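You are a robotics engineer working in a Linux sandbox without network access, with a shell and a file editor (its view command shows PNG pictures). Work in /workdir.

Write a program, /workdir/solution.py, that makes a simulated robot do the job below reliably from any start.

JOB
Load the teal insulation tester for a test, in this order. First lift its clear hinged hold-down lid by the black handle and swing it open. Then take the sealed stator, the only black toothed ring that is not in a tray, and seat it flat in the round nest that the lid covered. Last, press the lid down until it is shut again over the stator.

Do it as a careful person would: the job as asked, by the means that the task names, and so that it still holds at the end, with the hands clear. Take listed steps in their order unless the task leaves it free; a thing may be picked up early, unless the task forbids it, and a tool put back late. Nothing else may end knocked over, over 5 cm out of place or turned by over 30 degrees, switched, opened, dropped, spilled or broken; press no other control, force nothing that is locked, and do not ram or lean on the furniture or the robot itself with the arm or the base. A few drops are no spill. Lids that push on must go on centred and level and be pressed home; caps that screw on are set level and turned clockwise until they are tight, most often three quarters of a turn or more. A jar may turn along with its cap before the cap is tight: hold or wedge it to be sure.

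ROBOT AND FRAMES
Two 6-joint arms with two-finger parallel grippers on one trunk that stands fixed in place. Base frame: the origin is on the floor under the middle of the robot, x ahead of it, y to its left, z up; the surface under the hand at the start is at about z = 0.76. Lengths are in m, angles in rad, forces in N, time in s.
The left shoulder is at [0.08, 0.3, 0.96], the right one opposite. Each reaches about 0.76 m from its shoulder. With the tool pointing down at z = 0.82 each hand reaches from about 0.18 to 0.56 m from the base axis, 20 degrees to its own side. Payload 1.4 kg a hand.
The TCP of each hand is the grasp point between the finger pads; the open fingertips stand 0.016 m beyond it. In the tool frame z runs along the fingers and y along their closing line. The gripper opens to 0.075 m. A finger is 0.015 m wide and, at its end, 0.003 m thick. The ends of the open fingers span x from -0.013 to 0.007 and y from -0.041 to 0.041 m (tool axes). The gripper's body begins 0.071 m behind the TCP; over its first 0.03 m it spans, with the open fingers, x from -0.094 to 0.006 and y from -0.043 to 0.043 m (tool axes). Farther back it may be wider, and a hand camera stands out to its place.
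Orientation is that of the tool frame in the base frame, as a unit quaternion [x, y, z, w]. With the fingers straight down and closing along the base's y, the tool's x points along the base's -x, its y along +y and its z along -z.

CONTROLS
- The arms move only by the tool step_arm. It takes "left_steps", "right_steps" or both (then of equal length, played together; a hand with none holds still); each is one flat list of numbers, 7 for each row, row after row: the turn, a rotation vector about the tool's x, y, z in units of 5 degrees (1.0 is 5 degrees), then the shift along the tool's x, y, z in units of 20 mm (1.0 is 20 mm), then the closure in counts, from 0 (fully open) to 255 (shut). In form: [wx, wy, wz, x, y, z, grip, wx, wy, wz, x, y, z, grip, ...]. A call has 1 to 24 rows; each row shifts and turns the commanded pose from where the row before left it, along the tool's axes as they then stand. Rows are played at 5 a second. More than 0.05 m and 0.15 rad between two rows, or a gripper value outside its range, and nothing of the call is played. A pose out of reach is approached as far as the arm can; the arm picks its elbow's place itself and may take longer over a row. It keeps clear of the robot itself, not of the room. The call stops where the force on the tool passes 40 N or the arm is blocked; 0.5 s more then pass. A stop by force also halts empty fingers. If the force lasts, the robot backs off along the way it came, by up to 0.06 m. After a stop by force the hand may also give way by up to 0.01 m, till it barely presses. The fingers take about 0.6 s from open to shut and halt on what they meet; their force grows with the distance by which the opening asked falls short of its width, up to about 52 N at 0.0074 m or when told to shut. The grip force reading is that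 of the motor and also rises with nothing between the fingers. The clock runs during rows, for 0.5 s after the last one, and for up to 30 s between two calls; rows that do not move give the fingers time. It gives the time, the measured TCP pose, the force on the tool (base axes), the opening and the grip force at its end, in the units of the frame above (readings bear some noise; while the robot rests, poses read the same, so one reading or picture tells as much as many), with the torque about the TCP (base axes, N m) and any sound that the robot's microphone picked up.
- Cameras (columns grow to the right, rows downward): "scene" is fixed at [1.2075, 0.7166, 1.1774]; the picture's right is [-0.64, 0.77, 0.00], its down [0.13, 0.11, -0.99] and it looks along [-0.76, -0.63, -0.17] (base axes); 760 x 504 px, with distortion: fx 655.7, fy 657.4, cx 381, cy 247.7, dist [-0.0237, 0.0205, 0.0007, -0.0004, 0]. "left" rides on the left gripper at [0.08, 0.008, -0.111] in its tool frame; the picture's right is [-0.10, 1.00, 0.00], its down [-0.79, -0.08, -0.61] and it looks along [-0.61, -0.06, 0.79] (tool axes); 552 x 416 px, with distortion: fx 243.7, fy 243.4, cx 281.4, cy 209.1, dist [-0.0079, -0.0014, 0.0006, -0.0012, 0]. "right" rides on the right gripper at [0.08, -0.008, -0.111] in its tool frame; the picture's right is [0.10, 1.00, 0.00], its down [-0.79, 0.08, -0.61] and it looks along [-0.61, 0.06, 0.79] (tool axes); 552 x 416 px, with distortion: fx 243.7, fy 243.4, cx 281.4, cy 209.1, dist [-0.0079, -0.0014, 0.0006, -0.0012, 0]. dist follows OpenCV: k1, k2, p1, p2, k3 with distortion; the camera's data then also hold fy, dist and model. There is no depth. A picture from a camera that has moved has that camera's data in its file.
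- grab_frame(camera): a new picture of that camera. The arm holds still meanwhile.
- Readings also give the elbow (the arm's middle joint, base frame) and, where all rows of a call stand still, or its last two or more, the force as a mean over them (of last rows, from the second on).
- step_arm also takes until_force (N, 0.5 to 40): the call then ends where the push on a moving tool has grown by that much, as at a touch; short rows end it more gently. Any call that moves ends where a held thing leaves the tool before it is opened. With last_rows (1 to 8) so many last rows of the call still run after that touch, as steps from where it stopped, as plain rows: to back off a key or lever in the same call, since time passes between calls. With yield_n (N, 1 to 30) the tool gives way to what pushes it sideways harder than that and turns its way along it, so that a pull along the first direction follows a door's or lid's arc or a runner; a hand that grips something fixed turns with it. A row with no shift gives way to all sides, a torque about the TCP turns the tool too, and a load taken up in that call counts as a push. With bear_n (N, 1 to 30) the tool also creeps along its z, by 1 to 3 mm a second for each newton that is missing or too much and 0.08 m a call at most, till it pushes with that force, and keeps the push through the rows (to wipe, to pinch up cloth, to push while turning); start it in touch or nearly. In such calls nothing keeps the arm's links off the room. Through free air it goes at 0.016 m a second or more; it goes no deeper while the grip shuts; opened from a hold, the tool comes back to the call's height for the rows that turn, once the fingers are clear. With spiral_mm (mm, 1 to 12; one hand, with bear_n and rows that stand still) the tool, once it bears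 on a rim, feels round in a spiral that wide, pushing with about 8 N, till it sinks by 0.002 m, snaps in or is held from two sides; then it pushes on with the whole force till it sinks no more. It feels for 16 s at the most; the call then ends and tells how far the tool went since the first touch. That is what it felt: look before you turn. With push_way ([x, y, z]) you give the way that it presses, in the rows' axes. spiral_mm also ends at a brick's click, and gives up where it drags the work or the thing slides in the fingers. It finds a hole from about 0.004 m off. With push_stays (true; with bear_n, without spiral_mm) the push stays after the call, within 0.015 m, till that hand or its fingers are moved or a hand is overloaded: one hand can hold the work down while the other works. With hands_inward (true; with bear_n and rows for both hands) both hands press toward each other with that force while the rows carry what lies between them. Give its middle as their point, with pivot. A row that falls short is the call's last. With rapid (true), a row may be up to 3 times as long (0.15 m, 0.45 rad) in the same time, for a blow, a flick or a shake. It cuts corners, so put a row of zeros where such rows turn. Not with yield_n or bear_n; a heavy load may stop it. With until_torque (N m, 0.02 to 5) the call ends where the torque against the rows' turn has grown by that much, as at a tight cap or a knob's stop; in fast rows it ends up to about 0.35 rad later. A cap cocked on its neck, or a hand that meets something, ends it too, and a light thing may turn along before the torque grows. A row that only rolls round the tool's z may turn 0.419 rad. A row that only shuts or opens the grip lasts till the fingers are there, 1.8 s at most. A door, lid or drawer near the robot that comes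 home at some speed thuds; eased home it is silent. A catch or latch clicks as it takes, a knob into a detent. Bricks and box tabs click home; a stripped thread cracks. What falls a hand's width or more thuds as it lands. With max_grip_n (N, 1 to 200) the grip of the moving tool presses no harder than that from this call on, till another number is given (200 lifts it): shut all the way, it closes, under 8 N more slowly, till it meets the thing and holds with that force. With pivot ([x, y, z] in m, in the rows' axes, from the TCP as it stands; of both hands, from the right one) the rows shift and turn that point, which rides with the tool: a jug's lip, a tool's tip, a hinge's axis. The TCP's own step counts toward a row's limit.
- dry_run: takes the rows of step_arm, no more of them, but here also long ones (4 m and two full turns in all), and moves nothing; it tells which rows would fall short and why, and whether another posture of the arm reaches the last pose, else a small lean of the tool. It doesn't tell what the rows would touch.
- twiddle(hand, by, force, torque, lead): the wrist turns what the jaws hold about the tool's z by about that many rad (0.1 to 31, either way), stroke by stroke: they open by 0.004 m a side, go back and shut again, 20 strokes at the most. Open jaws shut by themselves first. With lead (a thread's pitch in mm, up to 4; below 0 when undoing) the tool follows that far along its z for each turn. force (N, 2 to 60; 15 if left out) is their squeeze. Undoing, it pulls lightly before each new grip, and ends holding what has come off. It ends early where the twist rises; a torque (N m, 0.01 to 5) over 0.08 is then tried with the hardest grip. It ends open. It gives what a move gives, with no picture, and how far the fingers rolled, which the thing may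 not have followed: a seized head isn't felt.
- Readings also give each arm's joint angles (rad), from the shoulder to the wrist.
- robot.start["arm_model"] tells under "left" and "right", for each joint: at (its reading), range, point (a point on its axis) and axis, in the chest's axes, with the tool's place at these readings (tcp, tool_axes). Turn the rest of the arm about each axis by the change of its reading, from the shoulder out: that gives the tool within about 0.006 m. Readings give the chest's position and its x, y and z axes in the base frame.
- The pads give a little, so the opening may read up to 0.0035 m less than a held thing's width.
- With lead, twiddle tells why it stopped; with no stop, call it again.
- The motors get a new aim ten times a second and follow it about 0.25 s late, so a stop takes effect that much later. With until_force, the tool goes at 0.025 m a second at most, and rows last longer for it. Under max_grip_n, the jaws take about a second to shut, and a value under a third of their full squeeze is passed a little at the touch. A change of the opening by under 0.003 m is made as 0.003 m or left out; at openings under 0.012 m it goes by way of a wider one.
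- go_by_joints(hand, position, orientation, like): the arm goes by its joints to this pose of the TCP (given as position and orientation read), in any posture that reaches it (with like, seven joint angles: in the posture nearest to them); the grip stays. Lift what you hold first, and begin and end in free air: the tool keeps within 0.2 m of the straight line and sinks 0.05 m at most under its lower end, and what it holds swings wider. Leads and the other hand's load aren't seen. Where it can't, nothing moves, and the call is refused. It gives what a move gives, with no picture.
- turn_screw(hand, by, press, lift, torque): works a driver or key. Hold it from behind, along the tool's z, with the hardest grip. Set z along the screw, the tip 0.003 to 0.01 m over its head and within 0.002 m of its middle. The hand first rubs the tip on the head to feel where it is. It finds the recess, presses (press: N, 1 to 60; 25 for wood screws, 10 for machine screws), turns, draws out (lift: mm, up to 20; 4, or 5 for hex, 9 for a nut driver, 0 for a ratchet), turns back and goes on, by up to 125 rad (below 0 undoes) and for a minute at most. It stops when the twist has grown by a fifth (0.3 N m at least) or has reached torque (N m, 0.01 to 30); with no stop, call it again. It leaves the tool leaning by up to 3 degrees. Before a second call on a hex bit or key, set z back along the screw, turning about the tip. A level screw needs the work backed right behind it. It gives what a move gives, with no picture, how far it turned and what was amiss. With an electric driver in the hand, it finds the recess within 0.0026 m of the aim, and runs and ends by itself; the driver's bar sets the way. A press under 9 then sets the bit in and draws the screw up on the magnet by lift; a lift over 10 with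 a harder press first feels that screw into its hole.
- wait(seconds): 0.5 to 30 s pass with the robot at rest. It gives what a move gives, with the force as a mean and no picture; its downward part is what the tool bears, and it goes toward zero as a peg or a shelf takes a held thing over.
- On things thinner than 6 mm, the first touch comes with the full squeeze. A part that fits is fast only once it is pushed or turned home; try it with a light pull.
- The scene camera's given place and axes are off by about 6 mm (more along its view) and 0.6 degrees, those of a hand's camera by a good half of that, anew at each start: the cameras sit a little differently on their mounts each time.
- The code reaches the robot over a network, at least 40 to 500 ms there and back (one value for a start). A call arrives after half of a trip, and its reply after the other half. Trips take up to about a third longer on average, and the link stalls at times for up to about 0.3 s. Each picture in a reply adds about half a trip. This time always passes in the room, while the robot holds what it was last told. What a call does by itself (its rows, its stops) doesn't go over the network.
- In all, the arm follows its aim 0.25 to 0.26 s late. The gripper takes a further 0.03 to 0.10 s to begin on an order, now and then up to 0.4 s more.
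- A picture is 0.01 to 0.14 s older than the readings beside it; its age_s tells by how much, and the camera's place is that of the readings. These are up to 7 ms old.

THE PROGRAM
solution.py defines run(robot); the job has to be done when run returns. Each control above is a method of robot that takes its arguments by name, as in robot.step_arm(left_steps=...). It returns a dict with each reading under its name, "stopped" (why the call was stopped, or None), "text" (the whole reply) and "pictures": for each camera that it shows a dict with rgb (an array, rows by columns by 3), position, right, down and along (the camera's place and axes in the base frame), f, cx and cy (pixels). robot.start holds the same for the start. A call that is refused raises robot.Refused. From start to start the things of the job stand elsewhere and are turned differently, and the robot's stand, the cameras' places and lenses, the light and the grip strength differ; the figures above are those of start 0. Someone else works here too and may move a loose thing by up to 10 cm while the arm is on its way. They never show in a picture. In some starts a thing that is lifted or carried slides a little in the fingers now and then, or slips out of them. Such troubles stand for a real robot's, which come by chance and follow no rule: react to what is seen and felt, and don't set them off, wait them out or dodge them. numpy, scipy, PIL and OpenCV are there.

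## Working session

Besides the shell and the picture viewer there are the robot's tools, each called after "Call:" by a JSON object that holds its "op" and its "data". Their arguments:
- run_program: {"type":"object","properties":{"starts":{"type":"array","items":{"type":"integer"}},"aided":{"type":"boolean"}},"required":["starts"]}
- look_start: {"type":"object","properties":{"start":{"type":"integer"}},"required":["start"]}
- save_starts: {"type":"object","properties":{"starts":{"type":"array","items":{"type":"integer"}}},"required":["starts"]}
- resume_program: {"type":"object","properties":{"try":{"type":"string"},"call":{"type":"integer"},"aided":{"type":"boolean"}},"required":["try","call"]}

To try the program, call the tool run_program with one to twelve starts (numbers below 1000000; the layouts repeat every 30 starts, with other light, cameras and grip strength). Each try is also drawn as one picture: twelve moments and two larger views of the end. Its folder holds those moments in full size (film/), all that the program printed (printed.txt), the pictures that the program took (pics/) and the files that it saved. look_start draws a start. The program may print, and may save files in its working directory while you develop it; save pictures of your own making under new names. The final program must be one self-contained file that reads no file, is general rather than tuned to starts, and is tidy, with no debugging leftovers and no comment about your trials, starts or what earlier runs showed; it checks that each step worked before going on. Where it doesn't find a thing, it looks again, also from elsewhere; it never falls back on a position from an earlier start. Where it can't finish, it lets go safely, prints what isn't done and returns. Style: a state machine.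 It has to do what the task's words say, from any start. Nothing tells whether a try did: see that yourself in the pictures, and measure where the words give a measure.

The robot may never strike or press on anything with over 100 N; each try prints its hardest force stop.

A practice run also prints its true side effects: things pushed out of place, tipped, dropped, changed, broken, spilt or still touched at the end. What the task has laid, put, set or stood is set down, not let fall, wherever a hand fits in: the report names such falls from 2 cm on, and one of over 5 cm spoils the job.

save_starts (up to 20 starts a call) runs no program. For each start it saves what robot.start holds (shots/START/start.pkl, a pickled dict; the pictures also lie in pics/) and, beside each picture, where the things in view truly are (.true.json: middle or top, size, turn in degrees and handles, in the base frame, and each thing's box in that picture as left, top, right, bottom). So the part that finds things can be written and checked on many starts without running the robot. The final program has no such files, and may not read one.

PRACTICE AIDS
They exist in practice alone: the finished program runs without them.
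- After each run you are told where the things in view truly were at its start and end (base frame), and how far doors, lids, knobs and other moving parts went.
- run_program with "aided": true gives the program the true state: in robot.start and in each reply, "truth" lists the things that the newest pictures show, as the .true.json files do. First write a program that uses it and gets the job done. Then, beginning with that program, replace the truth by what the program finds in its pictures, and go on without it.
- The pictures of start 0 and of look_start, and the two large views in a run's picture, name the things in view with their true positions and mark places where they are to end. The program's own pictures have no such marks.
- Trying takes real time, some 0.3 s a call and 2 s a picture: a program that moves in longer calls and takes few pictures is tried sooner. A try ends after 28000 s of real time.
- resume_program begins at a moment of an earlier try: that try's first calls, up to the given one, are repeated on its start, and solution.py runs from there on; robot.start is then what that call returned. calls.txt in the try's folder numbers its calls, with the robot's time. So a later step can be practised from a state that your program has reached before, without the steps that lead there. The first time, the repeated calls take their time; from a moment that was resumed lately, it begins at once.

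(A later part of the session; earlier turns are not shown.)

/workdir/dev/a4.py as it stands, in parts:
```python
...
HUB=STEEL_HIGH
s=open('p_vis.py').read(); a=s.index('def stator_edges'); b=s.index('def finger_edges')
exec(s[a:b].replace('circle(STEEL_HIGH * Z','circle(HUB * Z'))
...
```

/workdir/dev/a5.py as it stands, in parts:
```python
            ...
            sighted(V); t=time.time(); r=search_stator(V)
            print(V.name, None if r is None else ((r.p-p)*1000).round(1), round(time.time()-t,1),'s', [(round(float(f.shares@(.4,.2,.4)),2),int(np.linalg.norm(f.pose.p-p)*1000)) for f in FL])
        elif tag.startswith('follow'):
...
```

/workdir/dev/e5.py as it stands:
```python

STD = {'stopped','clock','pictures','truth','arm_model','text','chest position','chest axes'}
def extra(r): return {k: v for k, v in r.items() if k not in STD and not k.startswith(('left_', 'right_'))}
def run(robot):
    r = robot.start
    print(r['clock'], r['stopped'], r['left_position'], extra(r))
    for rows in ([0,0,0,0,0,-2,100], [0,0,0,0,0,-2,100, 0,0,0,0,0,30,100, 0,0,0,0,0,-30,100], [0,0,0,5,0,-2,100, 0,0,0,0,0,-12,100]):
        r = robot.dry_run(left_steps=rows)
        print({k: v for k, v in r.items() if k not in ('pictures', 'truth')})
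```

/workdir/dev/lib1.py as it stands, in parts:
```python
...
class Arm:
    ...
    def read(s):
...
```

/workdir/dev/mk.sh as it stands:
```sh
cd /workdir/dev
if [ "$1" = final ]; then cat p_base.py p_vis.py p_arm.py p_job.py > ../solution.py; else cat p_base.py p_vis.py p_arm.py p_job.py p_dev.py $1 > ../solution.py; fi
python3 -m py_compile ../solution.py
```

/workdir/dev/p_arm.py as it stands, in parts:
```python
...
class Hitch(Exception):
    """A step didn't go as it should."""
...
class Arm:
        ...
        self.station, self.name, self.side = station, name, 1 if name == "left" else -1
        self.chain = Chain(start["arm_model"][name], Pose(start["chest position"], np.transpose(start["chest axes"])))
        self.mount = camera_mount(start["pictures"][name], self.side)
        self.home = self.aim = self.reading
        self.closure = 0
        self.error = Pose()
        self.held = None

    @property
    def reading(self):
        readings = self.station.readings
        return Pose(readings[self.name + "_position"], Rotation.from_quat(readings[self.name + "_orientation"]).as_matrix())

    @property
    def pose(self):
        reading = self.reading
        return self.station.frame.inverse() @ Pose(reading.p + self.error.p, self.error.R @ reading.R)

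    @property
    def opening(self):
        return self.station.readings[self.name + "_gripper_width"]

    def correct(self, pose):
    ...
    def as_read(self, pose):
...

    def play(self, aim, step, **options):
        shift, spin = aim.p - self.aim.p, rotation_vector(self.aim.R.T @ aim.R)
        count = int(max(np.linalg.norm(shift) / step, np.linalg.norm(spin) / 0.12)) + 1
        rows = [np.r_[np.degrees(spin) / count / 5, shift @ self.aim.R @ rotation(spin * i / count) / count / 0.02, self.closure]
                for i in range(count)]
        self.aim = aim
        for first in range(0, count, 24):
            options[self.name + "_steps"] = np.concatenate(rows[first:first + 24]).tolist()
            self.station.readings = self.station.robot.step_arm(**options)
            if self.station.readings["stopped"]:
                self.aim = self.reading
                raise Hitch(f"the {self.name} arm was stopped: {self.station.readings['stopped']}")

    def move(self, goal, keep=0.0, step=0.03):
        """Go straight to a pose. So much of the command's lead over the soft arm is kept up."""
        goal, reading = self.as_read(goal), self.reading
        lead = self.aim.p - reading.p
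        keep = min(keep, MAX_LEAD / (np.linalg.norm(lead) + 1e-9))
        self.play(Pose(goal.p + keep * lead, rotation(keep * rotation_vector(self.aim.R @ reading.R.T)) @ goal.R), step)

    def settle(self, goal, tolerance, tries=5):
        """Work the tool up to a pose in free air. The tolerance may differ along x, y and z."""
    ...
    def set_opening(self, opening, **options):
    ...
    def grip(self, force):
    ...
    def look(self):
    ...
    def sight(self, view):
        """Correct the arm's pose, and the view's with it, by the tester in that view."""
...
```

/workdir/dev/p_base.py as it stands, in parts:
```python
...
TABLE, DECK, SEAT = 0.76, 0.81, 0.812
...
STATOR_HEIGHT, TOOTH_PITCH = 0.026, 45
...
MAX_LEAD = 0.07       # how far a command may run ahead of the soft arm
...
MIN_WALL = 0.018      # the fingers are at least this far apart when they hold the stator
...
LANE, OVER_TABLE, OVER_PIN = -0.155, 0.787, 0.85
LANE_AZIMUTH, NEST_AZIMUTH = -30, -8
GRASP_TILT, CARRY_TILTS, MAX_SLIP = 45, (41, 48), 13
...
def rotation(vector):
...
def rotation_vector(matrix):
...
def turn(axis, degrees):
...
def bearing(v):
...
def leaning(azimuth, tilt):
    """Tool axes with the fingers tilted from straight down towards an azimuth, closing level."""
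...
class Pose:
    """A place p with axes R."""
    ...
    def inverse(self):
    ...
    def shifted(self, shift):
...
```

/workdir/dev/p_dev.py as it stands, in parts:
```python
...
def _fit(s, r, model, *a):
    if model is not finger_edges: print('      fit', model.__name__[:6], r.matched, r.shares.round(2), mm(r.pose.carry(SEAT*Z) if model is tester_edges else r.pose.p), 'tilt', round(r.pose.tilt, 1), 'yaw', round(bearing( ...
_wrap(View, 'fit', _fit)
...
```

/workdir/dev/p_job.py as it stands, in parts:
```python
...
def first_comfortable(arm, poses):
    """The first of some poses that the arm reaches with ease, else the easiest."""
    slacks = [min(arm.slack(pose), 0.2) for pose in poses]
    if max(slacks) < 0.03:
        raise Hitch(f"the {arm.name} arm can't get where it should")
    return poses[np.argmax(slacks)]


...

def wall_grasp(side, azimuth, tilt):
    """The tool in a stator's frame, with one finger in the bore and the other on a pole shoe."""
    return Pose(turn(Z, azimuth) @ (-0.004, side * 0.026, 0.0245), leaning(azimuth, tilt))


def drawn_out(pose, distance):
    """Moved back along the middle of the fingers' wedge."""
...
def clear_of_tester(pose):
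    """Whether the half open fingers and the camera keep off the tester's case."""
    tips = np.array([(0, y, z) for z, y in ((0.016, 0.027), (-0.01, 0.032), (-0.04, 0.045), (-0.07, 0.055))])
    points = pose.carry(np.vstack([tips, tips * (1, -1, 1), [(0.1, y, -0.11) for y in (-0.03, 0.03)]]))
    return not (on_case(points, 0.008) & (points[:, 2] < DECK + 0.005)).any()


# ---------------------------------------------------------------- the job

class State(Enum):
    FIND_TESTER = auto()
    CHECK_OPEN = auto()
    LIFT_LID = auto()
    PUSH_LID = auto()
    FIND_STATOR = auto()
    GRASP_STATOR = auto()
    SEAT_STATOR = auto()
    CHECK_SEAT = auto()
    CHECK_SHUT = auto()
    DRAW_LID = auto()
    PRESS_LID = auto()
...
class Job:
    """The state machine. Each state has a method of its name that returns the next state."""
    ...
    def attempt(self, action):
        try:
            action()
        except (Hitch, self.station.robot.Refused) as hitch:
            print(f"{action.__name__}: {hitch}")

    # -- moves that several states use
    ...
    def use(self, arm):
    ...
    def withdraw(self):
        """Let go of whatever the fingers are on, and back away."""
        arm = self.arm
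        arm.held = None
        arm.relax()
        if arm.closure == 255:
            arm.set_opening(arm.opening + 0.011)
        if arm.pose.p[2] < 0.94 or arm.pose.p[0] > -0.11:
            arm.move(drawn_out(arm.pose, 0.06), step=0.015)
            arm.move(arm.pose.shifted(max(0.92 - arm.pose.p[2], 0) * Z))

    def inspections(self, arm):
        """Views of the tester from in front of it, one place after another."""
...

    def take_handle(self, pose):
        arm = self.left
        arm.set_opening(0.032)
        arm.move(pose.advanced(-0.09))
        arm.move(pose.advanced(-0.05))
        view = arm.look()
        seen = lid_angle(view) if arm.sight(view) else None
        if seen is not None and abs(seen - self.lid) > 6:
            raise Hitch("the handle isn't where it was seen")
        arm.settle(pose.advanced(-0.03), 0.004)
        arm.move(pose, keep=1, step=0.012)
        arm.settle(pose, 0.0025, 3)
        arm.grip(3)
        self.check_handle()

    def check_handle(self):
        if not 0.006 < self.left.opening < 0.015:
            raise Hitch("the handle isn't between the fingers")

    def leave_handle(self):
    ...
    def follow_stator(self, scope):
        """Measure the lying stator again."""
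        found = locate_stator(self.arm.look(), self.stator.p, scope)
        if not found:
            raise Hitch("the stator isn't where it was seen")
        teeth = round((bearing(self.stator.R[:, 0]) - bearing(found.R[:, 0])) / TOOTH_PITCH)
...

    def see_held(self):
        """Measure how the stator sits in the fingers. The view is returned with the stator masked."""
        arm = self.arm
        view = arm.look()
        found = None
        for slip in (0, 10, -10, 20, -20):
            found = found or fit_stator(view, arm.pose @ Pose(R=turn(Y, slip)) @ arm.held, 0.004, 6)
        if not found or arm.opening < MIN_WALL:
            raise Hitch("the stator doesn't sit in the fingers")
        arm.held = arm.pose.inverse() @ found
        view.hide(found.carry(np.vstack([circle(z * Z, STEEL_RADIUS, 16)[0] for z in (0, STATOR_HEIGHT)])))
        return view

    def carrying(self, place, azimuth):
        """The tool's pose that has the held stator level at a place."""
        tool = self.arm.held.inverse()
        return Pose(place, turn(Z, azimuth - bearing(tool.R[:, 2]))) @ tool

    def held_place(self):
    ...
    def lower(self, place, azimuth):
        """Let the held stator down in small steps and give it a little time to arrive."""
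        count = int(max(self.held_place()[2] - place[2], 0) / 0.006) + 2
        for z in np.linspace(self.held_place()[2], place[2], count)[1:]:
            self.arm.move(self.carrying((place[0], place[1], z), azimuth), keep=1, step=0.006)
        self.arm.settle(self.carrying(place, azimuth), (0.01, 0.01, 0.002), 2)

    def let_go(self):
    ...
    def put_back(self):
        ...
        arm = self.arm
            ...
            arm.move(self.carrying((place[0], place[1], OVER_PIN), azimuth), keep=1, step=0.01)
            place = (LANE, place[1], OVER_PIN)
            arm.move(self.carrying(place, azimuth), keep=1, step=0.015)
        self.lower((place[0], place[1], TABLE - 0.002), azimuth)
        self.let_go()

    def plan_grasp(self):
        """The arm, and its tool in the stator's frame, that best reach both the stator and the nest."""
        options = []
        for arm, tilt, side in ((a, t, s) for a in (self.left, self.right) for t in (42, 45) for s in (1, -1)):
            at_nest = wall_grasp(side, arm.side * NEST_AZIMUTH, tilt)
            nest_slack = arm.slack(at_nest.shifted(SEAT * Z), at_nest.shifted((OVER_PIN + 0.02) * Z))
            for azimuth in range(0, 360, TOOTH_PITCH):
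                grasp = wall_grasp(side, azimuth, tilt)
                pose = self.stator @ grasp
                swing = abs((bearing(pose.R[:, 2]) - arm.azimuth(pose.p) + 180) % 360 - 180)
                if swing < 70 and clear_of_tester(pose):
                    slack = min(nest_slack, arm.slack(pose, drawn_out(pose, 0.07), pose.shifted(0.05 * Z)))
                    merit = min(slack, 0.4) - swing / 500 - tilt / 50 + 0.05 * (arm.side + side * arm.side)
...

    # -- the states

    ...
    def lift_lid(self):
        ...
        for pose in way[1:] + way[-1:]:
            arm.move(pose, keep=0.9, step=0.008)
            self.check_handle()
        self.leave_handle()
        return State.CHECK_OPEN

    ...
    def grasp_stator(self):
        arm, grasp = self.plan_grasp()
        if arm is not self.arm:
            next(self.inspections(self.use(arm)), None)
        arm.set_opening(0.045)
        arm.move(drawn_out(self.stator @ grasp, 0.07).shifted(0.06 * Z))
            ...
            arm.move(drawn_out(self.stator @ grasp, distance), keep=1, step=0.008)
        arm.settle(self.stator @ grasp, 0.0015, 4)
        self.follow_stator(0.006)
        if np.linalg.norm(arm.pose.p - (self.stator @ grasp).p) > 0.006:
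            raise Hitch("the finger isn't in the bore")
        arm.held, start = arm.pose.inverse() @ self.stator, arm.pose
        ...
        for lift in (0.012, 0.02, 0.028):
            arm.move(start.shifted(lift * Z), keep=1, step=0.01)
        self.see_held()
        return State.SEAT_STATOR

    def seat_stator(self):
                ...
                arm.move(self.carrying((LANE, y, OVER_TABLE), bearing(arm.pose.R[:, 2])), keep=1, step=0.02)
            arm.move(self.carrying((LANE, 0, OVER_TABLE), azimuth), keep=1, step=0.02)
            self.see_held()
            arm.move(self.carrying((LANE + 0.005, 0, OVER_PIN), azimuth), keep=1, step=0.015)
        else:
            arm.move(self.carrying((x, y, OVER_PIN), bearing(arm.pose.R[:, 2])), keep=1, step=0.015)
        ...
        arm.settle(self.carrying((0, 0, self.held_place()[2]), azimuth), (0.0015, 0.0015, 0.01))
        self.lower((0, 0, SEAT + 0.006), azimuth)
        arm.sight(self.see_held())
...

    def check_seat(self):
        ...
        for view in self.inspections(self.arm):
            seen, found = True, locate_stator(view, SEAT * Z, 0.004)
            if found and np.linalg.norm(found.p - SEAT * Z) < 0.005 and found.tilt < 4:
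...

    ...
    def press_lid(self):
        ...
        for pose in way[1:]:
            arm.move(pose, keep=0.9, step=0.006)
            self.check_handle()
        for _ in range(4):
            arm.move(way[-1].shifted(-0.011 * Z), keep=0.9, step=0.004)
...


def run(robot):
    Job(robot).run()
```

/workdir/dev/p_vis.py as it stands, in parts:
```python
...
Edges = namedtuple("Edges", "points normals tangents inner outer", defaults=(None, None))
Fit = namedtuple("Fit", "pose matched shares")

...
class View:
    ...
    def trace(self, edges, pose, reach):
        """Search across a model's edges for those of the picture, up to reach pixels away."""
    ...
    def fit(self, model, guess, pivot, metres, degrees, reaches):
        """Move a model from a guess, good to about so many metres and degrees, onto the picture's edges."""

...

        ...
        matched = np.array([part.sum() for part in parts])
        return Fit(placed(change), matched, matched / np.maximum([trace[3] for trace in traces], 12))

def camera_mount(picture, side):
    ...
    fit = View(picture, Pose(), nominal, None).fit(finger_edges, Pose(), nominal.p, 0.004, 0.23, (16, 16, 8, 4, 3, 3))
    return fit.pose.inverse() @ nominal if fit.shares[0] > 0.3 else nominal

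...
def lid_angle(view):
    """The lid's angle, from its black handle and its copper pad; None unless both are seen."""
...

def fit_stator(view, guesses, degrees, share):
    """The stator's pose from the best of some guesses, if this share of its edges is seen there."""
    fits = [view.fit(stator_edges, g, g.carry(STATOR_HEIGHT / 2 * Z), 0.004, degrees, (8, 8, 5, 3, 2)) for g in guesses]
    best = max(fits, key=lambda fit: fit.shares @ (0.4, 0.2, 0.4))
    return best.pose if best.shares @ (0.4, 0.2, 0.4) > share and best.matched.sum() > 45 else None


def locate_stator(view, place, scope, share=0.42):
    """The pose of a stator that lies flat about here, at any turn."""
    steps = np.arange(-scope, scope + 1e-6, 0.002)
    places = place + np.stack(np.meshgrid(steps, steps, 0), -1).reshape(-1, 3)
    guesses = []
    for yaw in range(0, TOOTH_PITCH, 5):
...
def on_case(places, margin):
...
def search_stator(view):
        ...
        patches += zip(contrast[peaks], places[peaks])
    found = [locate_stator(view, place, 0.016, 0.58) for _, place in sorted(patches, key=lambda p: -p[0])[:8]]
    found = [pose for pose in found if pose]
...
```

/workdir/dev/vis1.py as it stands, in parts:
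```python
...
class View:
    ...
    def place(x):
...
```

```bash
cd /workdir/dev; cat > sub.py <<'E'
def sub(f, *pairs):
    s=open(f).read()
    for a,b in zip(pairs[::2],pairs[1::2]):
        assert s.count(a)==1,(f,a,s.count(a))
        s=s.replace(a,b)
    open(f,'w').write(s)
E
python3 - <<'E'
from sub import sub
sub('p_vis.py',
'Fit = namedtuple("Fit", "pose matched shares")','Fit = namedtuple("Fit", "pose matched share")',
'matched / np.maximum([trace[3] for trace in traces], 12))','matched.sum() / max(sum(trace[3] for trace in traces), 1))',
'if fit.shares[0] > 0.3','if fit.share > 0.3',
'key=lambda fit: fit.shares @ (0.4, 0.2, 0.4))','key=lambda fit: fit.share)',
'best.shares @ (0.4, 0.2, 0.4) > share','best.share > share')
sub('p_dev.py','r.shares.round(2)','round(r.share, 2)')
s=open('a5.py').read().replace('f.shares@(.4,.2,.4)','f.share')
s=s.replace("[(round(float(f.share),2),int(np.linalg.norm(f.pose.p-p)*1000)) for f in FL]","'true',max([(round(float(f.share),2),f.matched.tolist()) for f in FL if np.linalg.norm(f.pose.p-p)<0.02],default=0),'false',max([(round(float(f.share),2),f.matched.tolist()) for f in FL if np.linalg.norm(f.pose.p-p)>0.02 and f.matched.sum()>40],default=0)")
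open('a5.py','w').write(s)
E
python3 a5.py > /tmp/o; grep find_st /tmp/o; grep -v find_st /tmp/o | python3 -c "
import sys,re
for l in sys.stdin:
    v=[float(x) for x in re.findall(r'0\.\d+',l.split('[')[-1])]
    if max(v,default=0)<0.6: print(l.strip())"
```

```text
8s17/6 find_stator:761 [-0.   0.1 -0.8] 1.8 s true (0.81, [52, 29, 32]) false 0
9s17/6 find_stator:761 [ 0.3  0.2 -1.1] 1.8 s true (0.79, [47, 29, 35]) false 0
10s1/5 find_stator:911 [ 0.8 -2.  -1.3] 1.9 s true (0.74, [52, 29, 30]) false (0.34, [27, 19, 1])
10s8/5 find_stator:911 [-0.1 -1.6 -1.6] 1.8 s true (0.88, [48, 31, 43]) false 0
10s8/10 find_stator:911 [ 1.  -1.8 -2.5] 1.8 s true (0.89, [49, 32, 43]) false (0.35, [19, 16, 9])
10s8/11 find_stator:911 [ 1.  -1.7 -1.4] 1.9 s true (0.89, [45, 27, 46]) false 0
10s8/14 find_stator:911 [ 0.1 -1.  -1.8] 1.9 s true (0.85, [46, 31, 39]) false 0
10s8/19 find_stator:911 [ 0.3 -0.8 -1.7] 1.8 s true (0.84, [49, 29, 41]) false (0.34, [25, 13, 7])
10s8/20 find_stator:911 [ 0.5 -1.  -0.4] 1.7 s true (0.84, [45, 27, 43]) false 0
10s8/23 find_stator:911 [-0.3 -0.5 -0.9] 1.9 s true (0.83, [48, 32, 38]) false 0
10s8/28 find_stator:911 [ 0.3 -1.5 -2.4] 1.9 s true (0.82, [49, 30, 36]) false (0.4, [29, 17, 8])
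10s8/31 find_stator:911 [-0.2 -1.  -2.3] 1.8 s true (0.84, [55, 31, 38]) false 0
10s8/32 find_stator:911 [-0.3  1.7  0.5] 1.8 s true (0.89, [50, 30, 41]) false (0.3, [16, 13, 12])
10s8/35 find_stator:911 [-0.2 -1.1 -2.1] 1.7 s true (0.84, [48, 31, 39]) false 0
10s19/5 find_stator:911 [ 0.7 -0.2  0.3] 2.0 s true (0.92, [44, 21, 0]) false 0
10s19/9 find_stator:911 [0.8 0.5 0.3] 1.8 s true (0.85, [45, 26, 0]) false 0
10s19/18 find_stator:911 [ 0.1 -0.6  0.2] 1.8 s true (0.73, [36, 30, 0]) false 0
10s19/19 find_stator:911 [ 1.5 -1.3 -2.5] 1.8 s true (0.77, [54, 28, 29]) false (0.35, [28, 21, 7])
10s1/8 follow_stato:786 True [0.34, 0.44]
10s1/9 see_held:795 True [(0.58, 41), (0.58, 41), (0.56, 41)]
10s1/12 see_held:795 True [(0.56, 33), (0.56, 33), (0.59, 33)]
10s8/8 follow_stato:786 True [0.59, 0.54]
10s8/27 see_held:795 False [(0.41, 45), (0.32, 47), (0.29, 39)]
10s8/30 follow_stato:786 False [0.0, 0.0]
10s19/14 see_held:795 False [(0.18, 45), (0.22, 47), (0.25, 31)]
10s19/23 see_held:795 True [(0.58, 40), (0.59, 41), (0.58, 40)]
10s19/28 see_held:795 True [(0.57, 40), (0.57, 40), (0.55, 39)]
```

```bash
cd /workdir/dev; python3 - <<'E'
from sub import sub
sub('p_vis.py',
'''def locate_stator(view, place, scope, share=0.42):
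    """The pose of a stator that lies flat about here, at any turn."""
    steps = np.arange(-scope, scope + 1e-6, 0.002)
    places = place + np.stack(np.meshgrid(steps, steps, 0), -1).reshape(-1, 3)
''','''def locate_stator(view, place, scope, height_scope, share=0.44):
    """The pose of a stator that lies flat about here, at any turn."""
    steps = [np.arange(-s, s + 1e-6, 0.002) for s in (scope, scope, height_scope)]
    places = place + np.stack(np.meshgrid(*steps), -1).reshape(-1, 3)
''',
'locate_stator(view, place, 0.016, 0.58)','locate_stator(view, place, 0.016, 0, 0.56)',
'def fit_stator(view, guesses, degrees, share):','def fit_stator(view, guesses, degrees, share=0.44):')

sub('p_arm.py',
'''    @property
    def opening(self):''','''    @property
    def lead(self):
        """How far the command runs ahead of the soft arm."""
        return self.aim.p - self.reading.p

    @property
    def opening(self):''',
'''    def play(self, aim, step, **options):
        shift, spin = aim.p - self.aim.p, rotation_vector(self.aim.R.T @ aim.R)
        count = int(max(np.linalg.norm(shift) / step, np.linalg.norm(spin) / 0.12)) + 1
        rows = [np.r_[np.degrees(spin) / count / 5, shift @ self.aim.R @ rotation(spin * i / count) / count / 0.02, self.closure]
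                for i in range(count)]
        self.aim = aim
        for first in range(0, count, 24):
            options[self.name + "_steps"] = np.concatenate(rows[first:first + 24]).tolist()
            self.station.readings = self.station.robot.step_arm(**options)
            if self.station.readings["stopped"]:
                self.aim = self.reading
                raise Hitch(f"the {self.name} arm was stopped: {self.station.readings['stopped']}")
''','''    def rows(self, start, end, step, angle_step):
        shift, spin = end.p - start.p, rotation_vector(start.R.T @ end.R)
        count = int(max(np.linalg.norm(shift) / step, np.linalg.norm(spin) / angle_step)) + 1
        spin, shift = spin / count, shift @ start.R / count
        return [np.r_[np.degrees(spin) / 5, shift @ rotation(spin * i) / 0.02, self.closure] for i in range(count)]

    def reaches(self, *poses):
        """Whether the way through these poses is open to the arm and clear of the robot's body."""
        aims = [self.aim] + [self.as_read(pose) for pose in poses]
        rows = [self.rows(start, end, np.inf, np.inf) for start, end in zip(aims, aims[1:])]
        reply = self.station.robot.dry_run(**{self.name + "_steps": np.ravel(rows).tolist()})
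        return f"{self.name} hand would fall short" not in reply

    def play(self, aim, step, **options):
        rows, self.aim = self.rows(self.aim, aim, step, 0.12), aim
        for first in range(0, len(rows), 24):
            options[self.name + "_steps"] = np.ravel(rows[first:first + 24]).tolist()
            reply = self.station.readings = self.station.robot.step_arm(**options)
            if reply["stopped"] or any(key.startswith(f"{self.name} hand out of reach") for key in reply):
                self.aim = self.reading
                raise Hitch(f"the {self.name} arm was stopped: {reply['stopped'] or 'out of reach'}")
''',
'''        goal, reading = self.as_read(goal), self.reading
        lead = self.aim.p - reading.p
        keep = min(keep, MAX_LEAD / (np.linalg.norm(lead) + 1e-9))
        self.play(Pose(goal.p + keep * lead, rotation(keep * rotation_vector(self.aim.R @ reading.R.T)) @ goal.R), step)
''','''        goal, twist = self.as_read(goal), rotation_vector(self.aim.R @ self.reading.R.T)
        keep = min(keep, MAX_LEAD / (np.linalg.norm(self.lead) + 1e-9))
        self.play(Pose(goal.p + keep * self.lead, rotation(keep * twist) @ goal.R), step)
''')

sub('p_job.py',
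'''    """The first of some poses that the arm reaches with ease, else the easiest."""
    slacks = [min(arm.slack(pose), 0.2) for pose in poses]
    if max(slacks) < 0.03:
        raise Hitch(f"the {arm.name} arm can't get where it should")
    return poses[np.argmax(slacks)]
''','''    """The first of some poses that the arm reaches with ease, else the easiest."""
    for pose in sorted(poses, key=lambda pose: -min(arm.slack(pose), 0.2)):
        if arm.reaches(pose):
            return pose
    raise Hitch(f"the {arm.name} arm can't get where it should")
''',
'''def wall_grasp(side, azimuth, tilt):
    """The tool in a stator's frame, with one finger in the bore and the other on a pole shoe."""
    return Pose(turn(Z, azimuth) @ (-0.004, side * 0.026, 0.0245), leaning(azimuth, tilt))
''','''def wall_grasp(side, azimuth):
    """The tool in a stator's frame, with one finger in the bore and the other on a pole shoe."""
    return Pose(turn(Z, azimuth) @ (-0.006, side * 0.026, 0.024), leaning(azimuth, GRASP_TILT))
''',
'''    return not (on_case(points, 0.008) & (points[:, 2] < DECK + 0.005)).any()
''','''    return not (on_case(points, 0.008) & (points[:, 2] < DECK + 0.005)).any()


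def grasp_options(arm, stator):
    """The wall grasps within an arm's reach, the best first."""
    options = []
    for side, azimuth in ((s, a) for s in (1, -1) for a in range(0, 360, TOOTH_PITCH)):
        grasp = wall_grasp(side, azimuth)
        pose = stator @ grasp
        swing = abs((bearing(pose.R[:, 2]) - arm.azimuth(pose.p) + 180) % 360 - 180)
        if swing < 70 and clear_of_tester(pose):
            slack = arm.slack(pose, drawn_out(pose, 0.07), pose.shifted(0.05 * Z))
            if slack > 0.05:
                options.append((min(slack, 0.4) - swing / 500 + 0.05 * side * arm.side, grasp))
    return [grasp for _, grasp in sorted(options, key=lambda option: -option[0])]
''',
'''        if arm.closure == 255:
            arm.set_opening(arm.opening + 0.011)
        if arm.pose.p[2] < 0.94 or arm.pose.p[0] > -0.11:
            arm.move(drawn_out(arm.pose, 0.06), step=0.015)
            arm.move(arm.pose.shifted(max(0.92 - arm.pose.p[2], 0) * Z))
''','''        if arm.closure > 200:
            arm.set_opening(arm.opening + 0.011)
        if arm.pose.p[2] < 0.94 or arm.pose.p[0] > -0.11:
            self.attempt(lambda: arm.move(drawn_out(arm.pose, 0.06), step=0.015))
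            arm.move(arm.pose.shifted(max(0.92 - arm.pose.p[2], 0) * Z))
        if np.linalg.norm(arm.lead) > 0.015:
            arm.aim = arm.reading
''',
'''            print(f"{action.__name__}: {hitch}")
''','''            print(f"While getting clear: {hitch}")
''',
'''        seen = lid_angle(view) if arm.sight(view) else None
        if seen is not None and abs(seen - self.lid) > 6:
            raise Hitch("the handle isn't where it was seen")
''','''        if not arm.sight(view):
            raise Hitch("the tester isn't where it was seen")
        seen = lid_angle(view)
        if seen is not None and abs(seen - self.lid) > 6:
            raise Hitch("the handle isn't where it was seen")
''',
'''        arm.grip(3)
        self.check_handle()

    def check_handle(self):
        if not 0.006 < self.left.opening < 0.015:
            raise Hitch("the handle isn't between the fingers")
''','''        arm.grip(3)
        if not 0.006 < arm.opening < 0.015:
            raise Hitch("the handle isn't between the fingers")
        arm.set_opening(arm.opening)
''',
'''    def take_handle(self, pose):
''','''    def take_handle(self, pose):
        """Hold the handle so lightly that it can slide along the pads instead of dragging the tester."""
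''',
'locate_stator(self.arm.look(), self.stator.p, scope)','locate_stator(self.arm.look(), self.stator.p, scope, 0.004)',
'''        found = None
        for slip in (0, 10, -10, 20, -20):
            found = found or fit_stator(view, arm.pose @ Pose(R=turn(Y, slip)) @ arm.held, 0.004, 6)
        if not found or arm.opening < MIN_WALL:
            raise Hitch("the stator doesn't sit in the fingers")
        arm.held = arm.pose.inverse() @ found
''','''        found = fit_stator(view, [arm.pose @ Pose(R=turn(Y, slip)) @ arm.held for slip in (0, -7, 7, -14)], 6)
        if not found or arm.opening < MIN_WALL:
            raise Hitch("the stator doesn't sit in the fingers")
        arm.held = arm.pose.inverse() @ found
        if abs(180 - arm.held.tilt - GRASP_TILT) > MAX_SLIP:
            raise Hitch("the stator has turned in the fingers")
''',
'''        """The tool's pose that has the held stator level at a place."""
        tool = self.arm.held.inverse()
        return Pose(place, turn(Z, azimuth - bearing(tool.R[:, 2]))) @ tool
''','''        """The tool's pose that has the held stator at a place, as level as the hand may hold it."""
        axes = leaning(azimuth, np.clip(180 - self.arm.held.tilt, *CARRY_TILTS))
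        return Pose(place - axes @ self.arm.held.p, axes)
''',
'''        """Let the held stator down in small steps and give it a little time to arrive."""
        count = int(max(self.held_place()[2] - place[2], 0) / 0.006) + 2
        for z in np.linspace(self.held_place()[2], place[2], count)[1:]:
            self.arm.move(self.carrying((place[0], place[1], z), azimuth), keep=1, step=0.006)
        self.arm.settle(self.carrying(place, azimuth), (0.01, 0.01, 0.002), 2)
''','''        """Let the held stator down in small steps, until it arrives or something bears it."""
        arm, (x, y, z) = self.arm, place
        for _ in range(25):
            height = self.held_place()[2]
            if height < z + 0.003 or arm.lead[2] < -0.01:
                break
            arm.move(self.carrying((x, y, max(height - 0.006, z)), azimuth), keep=1, step=0.006)
''',
'''            place = (LANE, place[1], OVER_PIN)
            arm.move(self.carrying(place, azimuth), keep=1, step=0.015)
        self.lower((place[0], place[1], TABLE - 0.002), azimuth)
''','''            place, azimuth = (LANE, place[1], OVER_PIN), arm.side * LANE_AZIMUTH
            arm.move(self.carrying(place, azimuth), keep=1, step=0.015)
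        self.lower((place[0], place[1], TABLE - 0.006), azimuth)
''')
s=open('p_job.py').read()
a=s.index('    def plan_grasp'); b=s.index('    # -- the states')
s=s[:a]+'''    def plan_grasp(self):
        """The tool's pose in the stator's frame. The right arm takes over where the left can't reach."""
        for arm in (self.left, self.right):
            for grasp in grasp_options(arm, self.stator):
                if arm is not self.arm:
                    next(self.inspections(self.use(arm)), None)
                pose = self.stator @ grasp
                if arm.reaches(drawn_out(pose, 0.07).shifted(0.06 * Z), drawn_out(pose, 0.07), pose.shifted(-0.015 * X)):
                    return grasp
        raise Hitch("the stator is out of reach")

'''+s[b:]
open('p_job.py','w').write(s)
sub('p_job.py',
'''            arm.move(pose, keep=0.9, step=0.008)
            self.check_handle()
''','''            arm.move(pose, keep=0.9, step=0.008)
''',
'''            arm.move(pose, keep=0.9, step=0.006)
            self.check_handle()
''','''            arm.move(pose, keep=0.9, step=0.006)
''',
'''        arm, grasp = self.plan_grasp()
        if arm is not self.arm:
            next(self.inspections(self.use(arm)), None)
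''','''        grasp, arm = self.plan_grasp(), self.arm
''',
'''        arm.settle(self.stator @ grasp, 0.0015, 4)
        self.follow_stator(0.006)
        if np.linalg.norm(arm.pose.p - (self.stator @ grasp).p) > 0.006:
''','''        arm.settle(self.stator @ grasp, (0.002, 0.002, 0.0015), 4)
        self.follow_stator(0.006)
        miss = arm.pose.p - (self.stator @ grasp).p
        if np.hypot(*miss[:2]) > 0.005 or miss[2] > 0.0035:
''',
'''            arm.move(start.shifted(lift * Z), keep=1, step=0.01)
''','''            arm.move(start.shifted(lift * Z), keep=1, step=0.01)
        arm.settle(start.shifted(0.028 * Z), 0.012, 2)
''',
'''            arm.move(self.carrying((LANE, 0, OVER_TABLE), azimuth), keep=1, step=0.02)
            self.see_held()
            arm.move(self.carrying((LANE + 0.005, 0, OVER_PIN), azimuth), keep=1, step=0.015)
''','''            arm.move(self.carrying((LANE, 0, OVER_TABLE), arm.side * LANE_AZIMUTH), keep=0.7, step=0.02)
            self.see_held()
            arm.move(self.carrying((LANE + 0.005, 0, OVER_PIN), arm.side * LANE_AZIMUTH), keep=1, step=0.015)
''',
'self.lower((0, 0, SEAT + 0.006), azimuth)','self.lower((0, 0, SEAT + 0.007), azimuth)',
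'locate_stator(view, SEAT * Z, 0.004)','locate_stator(view, SEAT * Z, 0.004, 0.002)')
sub('p_dev.py',
'''def run(robot):
    try: Job(robot).run()
''','''STD = {'stopped','clock','pictures','truth','arm_model','text','chest position','chest axes'}
class Spy:
    def __init__(s, r): s.r = r
    def __getattr__(s, n):
        f = getattr(s.r, n)
        if n not in ('step_arm', 'dry_run'): return f
        def g(**k):
            r = f(**k); e = {k: v for k, v in r.items() if k not in STD and not k.startswith(('left_', 'right_')) and 'joints allow' not in k}
            if e and not (n == 'dry_run' and DEV.get('dry') == str(e)): print('   !!', n, str(e)[:260])
            if n == 'dry_run': DEV['dry'] = str(e)
            return r
        return g
def run(robot):
    try: Job(Spy(robot)).run()
''')
E
sh mk.sh; cat > sm.sh <<'E'
# summary of a run: sh sm.sh 013
for d in /workdir/runs/$1_*; do echo "#### $d"; grep -E "^==|^[A-Z_]+: |^While|!!|Done|Not done|Traceback|Error" $d/printed.txt | sed 's/^== //' | cut -c1-230 | awk '{ if ($0 ~ /^[A-Z_]+$/) printf "%s ", $0; else printf "\n  %s\n", $0 }'; grep "look#" $d/printed.txt | tail -1; done
E
```

```text
(no output)
```

```bash
cd /workdir/dev && wc -l p_*.py && cat mk.sh sm.sh && cat p_base.py p_arm.py
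```

```text
  119 p_arm.py
  144 p_base.py
   68 p_dev.py
  455 p_job.py
  331 p_vis.py
 1117 total
cd /workdir/dev
if [ "$1" = final ]; then cat p_base.py p_vis.py p_arm.py p_job.py > ../solution.py; else cat p_base.py p_vis.py p_arm.py p_job.py p_dev.py $1 > ../solution.py; fi
python3 -m py_compile ../solution.py
# summary of a run: sh sm.sh 013
for d in /workdir/runs/$1_*; do echo "#### $d"; grep -E "^==|^[A-Z_]+: |^While|!!|Done|Not done|Traceback|Error" $d/printed.txt | sed 's/^== //' | cut -c1-230 | awk '{ if ($0 ~ /^[A-Z_]+$/) printf "%s ", $0; else printf "\n  %s\n", $0 }'; grep "look#" $d/printed.txt | tail -1; done
"""Load the insulation tester: open its lid, seat the stator in the nest, shut the lid.

The joints are soft and their readings are off, so every contact is preceded by a picture
from the hand's own camera. Edge models of the fingers, the tester and the stator are fitted
to these pictures; the arms are then steered in a closed loop on the corrected readings.

Places are in metres and angles in degrees. The work frame has its origin on the floor
under the nest, x towards the back of the tester, y to the left and z up.
"""
from collections import Counter, namedtuple
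from enum import Enum, auto

import cv2
import numpy as np
from scipy.spatial.transform import Rotation

X, Y, Z = np.eye(3)

# The tester.
TABLE, DECK, SEAT = 0.76, 0.81, 0.812
CASE = ((-0.085, -0.19, 0.764), (0.155, 0.08, DECK))
HOUSING = ((0.095, -0.19, DECK), (0.155, 0.08, 0.895))
EDGE_RADIUS = 0.005
NEST_RADIUS = 0.0478
DISPLAY = ((0.094, -0.175, 0.821), (0.094, -0.0665, 0.867))
BUTTON, BUTTON_RADIUS = np.array([-0.035, -0.145, 0.818]), 0.0115

# The lid. Its points are given by their distance along it from the hinge and over it.
HINGE = np.array([0.072, 0.0, 0.85])
HANDLE, HANDLE_RADIUS, HANDLE_POST = (0.107, 0.032), 0.005, 0.034
PAD, PAD_RADIUS = (0.072, -0.014), 0.022
LID_RIM, LID_EDGE = (0.125, -0.033), (0.13, 0.002)
LID_STOP = 95

# The stator, with the origin in the middle of its underside.
STATOR_HEIGHT, TOOTH_PITCH = 0.026, 45
SHOE_INNER, SHOE_OUTER, SHOE_ANGLE = 0.0367, 0.0387, 15.9
STEEL_RADIUS, STEEL_ANGLE, STEEL_LOW, STEEL_HIGH = 0.040, 12.8, 0.006, 0.0188
BORE_RADIUS, BORE_TOP = 0.014, 0.02

# The gripper.
FULL_OPENING = 0.075
CAMERA_PLACE, CAMERA_PITCH, CAMERA_YAW = (0.0804, 0.008, -0.1113), 37.74, 5.6
MAX_LEAD = 0.07       # how far a command may run ahead of the soft arm
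WRIST_ERROR = 8       # a smaller turn of the tester can't be told from the wrist's own error
MIN_WALL = 0.018      # the fingers are at least this far apart when they hold the stator

# The stator is carried low along a lane in front of the tester, then just over the nest's pin.
# A steeper hand would meet the open lid, and a flatter one would bring its camera to the table.
LANE, OVER_TABLE, OVER_PIN = -0.155, 0.787, 0.85
LANE_AZIMUTH, NEST_AZIMUTH = -30, -8
GRASP_TILT, CARRY_TILTS, MAX_SLIP = 45, (41, 48), 13


# ---------------------------------------------------------------- geometry

def unit(v):
    return v / (np.linalg.norm(v, axis=-1, keepdims=True) + 1e-12)


def rotation(vector):
    return Rotation.from_rotvec(vector).as_matrix()


def rotation_vector(matrix):
    return Rotation.from_matrix(matrix).as_rotvec()


def turn(axis, degrees):
    return rotation(np.radians(degrees) * axis)


def bearing(v):
    return np.degrees(np.arctan2(v[1], v[0]))


def leaning(azimuth, tilt):
    """Tool axes with the fingers tilted from straight down towards an azimuth, closing level."""
    return turn(Z, azimuth) @ turn(Y, 180 - tilt)


class Pose:
    """A place p with axes R."""

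    def __init__(self, p=(0, 0, 0), R=np.eye(3)):
        self.p, self.R = np.array(p, float), np.array(R, float)

    def __matmul__(self, other):
        return Pose(self.carry(other.p), self.R @ other.R)

    def inverse(self):
        return Pose(-self.R.T @ self.p, self.R.T)

    def carry(self, points):
        return np.asarray(points) @ self.R.T + self.p

    def shifted(self, shift):
        return Pose(self.p + shift, self.R)

    def advanced(self, distance):
        return self.shifted(distance * self.R[:, 2])

    @property
    def tilt(self):
        return np.degrees(np.arccos(np.clip(self.R[2, 2], -1, 1)))


def lid_point(angle, along, over, y=0.0):
    along, over, y = np.broadcast_arrays(along, over, y)
    return HINGE + np.stack([-along, y, over], -1) @ turn(Y, angle).T


class Chain:
    """The kinematics of one arm, to tell how comfortably it reaches a pose."""

    def __init__(self, model, chest):
        joints = [i for i, axis in enumerate(model["axis"]) if any(axis)]
        self.axes = unit(np.array(model["axis"], float)[joints]) @ chest.R.T
        self.points = chest.carry(np.array(model["point"])[joints])
        self.low, self.high = (np.array(model["range"])[joints] - np.array(model["at"])[joints, None]).T
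        self.tool = chest @ Pose(model["tcp"], Rotation.from_matrix(np.transpose(model["tool_axes"])).as_matrix())
        self.shoulder = self.points[0]

    def forward(self, angles):
        link, points, axes = Pose(), [], []
        for point, axis, R in zip(self.points, self.axes, rotation(self.axes * angles[:, None])):
            points.append(link.carry(point))
            axes.append(link.R @ axis)
            link = link @ Pose(point - R @ point, R)
        return link @ self.tool, np.array(points), np.array(axes)

    def slack(self, goal):
        """Radians left to the nearest joint limit or to a stretched elbow; negative if out of reach."""
        angles = np.zeros(len(self.axes))
        for _ in range(30):
            tool, points, axes = self.forward(angles)
            error = np.r_[goal.p - tool.p, 0.2 * rotation_vector(goal.R @ tool.R.T)]
            if np.linalg.norm(error) < 5e-4:
                bend = np.arccos(unit(points[2] - points[1]) @ unit(points[3] - points[2]))
                return min(np.min(angles - self.low), np.min(self.high - angles), bend - 0.25)
            J = np.c_[np.cross(axes, tool.p - points), 0.2 * axes].T
            step = np.linalg.solve(J.T @ J + 2e-4 * np.eye(len(angles)), J.T @ error)
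            angles = np.clip(angles + step / max(1, np.abs(step).max() / 0.5), self.low, self.high)
        return -1.0


# ---------------------------------------------------------------- arms

class Hitch(Exception):
    """A step didn't go as it should."""


class Station:
    """What both arms share: the robot, its latest readings and the work frame."""

    def __init__(self, robot):
        self.robot, self.readings, self.frame = robot, robot.start, Pose()


class Arm:
    """One arm. It is steered in the work frame, by readings that pictures of the tester correct."""

    def __init__(self, station, name):
        start = station.robot.start
        self.station, self.name, self.side = station, name, 1 if name == "left" else -1
        self.chain = Chain(start["arm_model"][name], Pose(start["chest position"], np.transpose(start["chest axes"])))
        self.mount = camera_mount(start["pictures"][name], self.side)
        self.home = self.aim = self.reading
        self.closure = 0
        self.error = Pose()
        self.held = None

    @property
    def reading(self):
        readings = self.station.readings
        return Pose(readings[self.name + "_position"], Rotation.from_quat(readings[self.name + "_orientation"]).as_matrix())

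    @property
    def pose(self):
        reading = self.reading
        return self.station.frame.inverse() @ Pose(reading.p + self.error.p, self.error.R @ reading.R)

    @property
    def lead(self):
        """How far the command runs ahead of the soft arm."""
        return self.aim.p - self.reading.p

    @property
    def opening(self):
        return self.station.readings[self.name + "_gripper_width"]

    def correct(self, pose):
        """Take this as the tool's true pose."""
        pose, reading = self.station.frame @ pose, self.reading
        self.error = Pose(pose.p - reading.p, pose.R @ reading.R.T)

    def as_read(self, pose):
        pose = self.station.frame @ pose
        return Pose(pose.p - self.error.p, self.error.R.T @ pose.R)

    def slack(self, *poses):
        return min(self.chain.slack(self.as_read(pose)) for pose in poses)

    def azimuth(self, place):
        """The direction from the shoulder to a place."""
        return bearing(place - self.station.frame.inverse().carry(self.chain.shoulder))

    def rows(self, start, end, step, angle_step):
        shift, spin = end.p - start.p, rotation_vector(start.R.T @ end.R)
        count = int(max(np.linalg.norm(shift) / step, np.linalg.norm(spin) / angle_step)) + 1
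        spin, shift = spin / count, shift @ start.R / count
        return [np.r_[np.degrees(spin) / 5, shift @ rotation(spin * i) / 0.02, self.closure] for i in range(count)]

    def reaches(self, *poses):
        """Whether the way through these poses is open to the arm and clear of the robot's body."""
        aims = [self.aim] + [self.as_read(pose) for pose in poses]
        rows = [self.rows(start, end, np.inf, np.inf) for start, end in zip(aims, aims[1:])]
        reply = self.station.robot.dry_run(**{self.name + "_steps": np.ravel(rows).tolist()})
        return f"{self.name} hand would fall short" not in reply

    def play(self, aim, step, **options):
        rows, self.aim = self.rows(self.aim, aim, step, 0.12), aim
        for first in range(0, len(rows), 24):
            options[self.name + "_steps"] = np.ravel(rows[first:first + 24]).tolist()
            reply = self.station.readings = self.station.robot.step_arm(**options)
            if reply["stopped"] or any(key.startswith(f"{self.name} hand out of reach") for key in reply):
                self.aim = self.reading
                raise Hitch(f"the {self.name} arm was stopped: {reply['stopped'] or 'out of reach'}")

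    def move(self, goal, keep=0.0, step=0.03):
        """Go straight to a pose. So much of the command's lead over the soft arm is kept up."""
        goal, twist = self.as_read(goal), rotation_vector(self.aim.R @ self.reading.R.T)
        keep = min(keep, MAX_LEAD / (np.linalg.norm(self.lead) + 1e-9))
        self.play(Pose(goal.p + keep * self.lead, rotation(keep * twist) @ goal.R), step)

    def settle(self, goal, tolerance, tries=5):
        """Work the tool up to a pose in free air. The tolerance may differ along x, y and z."""
        for _ in range(tries):
            if np.linalg.norm((self.pose.p - goal.p) / tolerance) < 1:
                break
            self.move(goal, keep=1, step=0.015)

    def relax(self):
        self.move(self.pose, step=0.015)

    def set_opening(self, opening, **options):
        self.closure = round(255 * (1 - opening / FULL_OPENING))
        self.play(self.aim, 1, **options)

    def grip(self, force):
        self.set_opening(0, max_grip_n=force)

    def look(self):
        picture = self.station.robot.grab_frame(camera=self.name)["pictures"][self.name]
        return View(picture, self.pose, self.mount, self.opening)

    def sight(self, view):
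        """Correct the arm's pose, and the view's with it, by the tester in that view."""
        tester = fit_tester(view, Pose(), self.pose.p)
        if tester:
            self.correct(tester.inverse() @ self.pose)
            view.camera = self.pose @ self.mount
        return tester is not None
```

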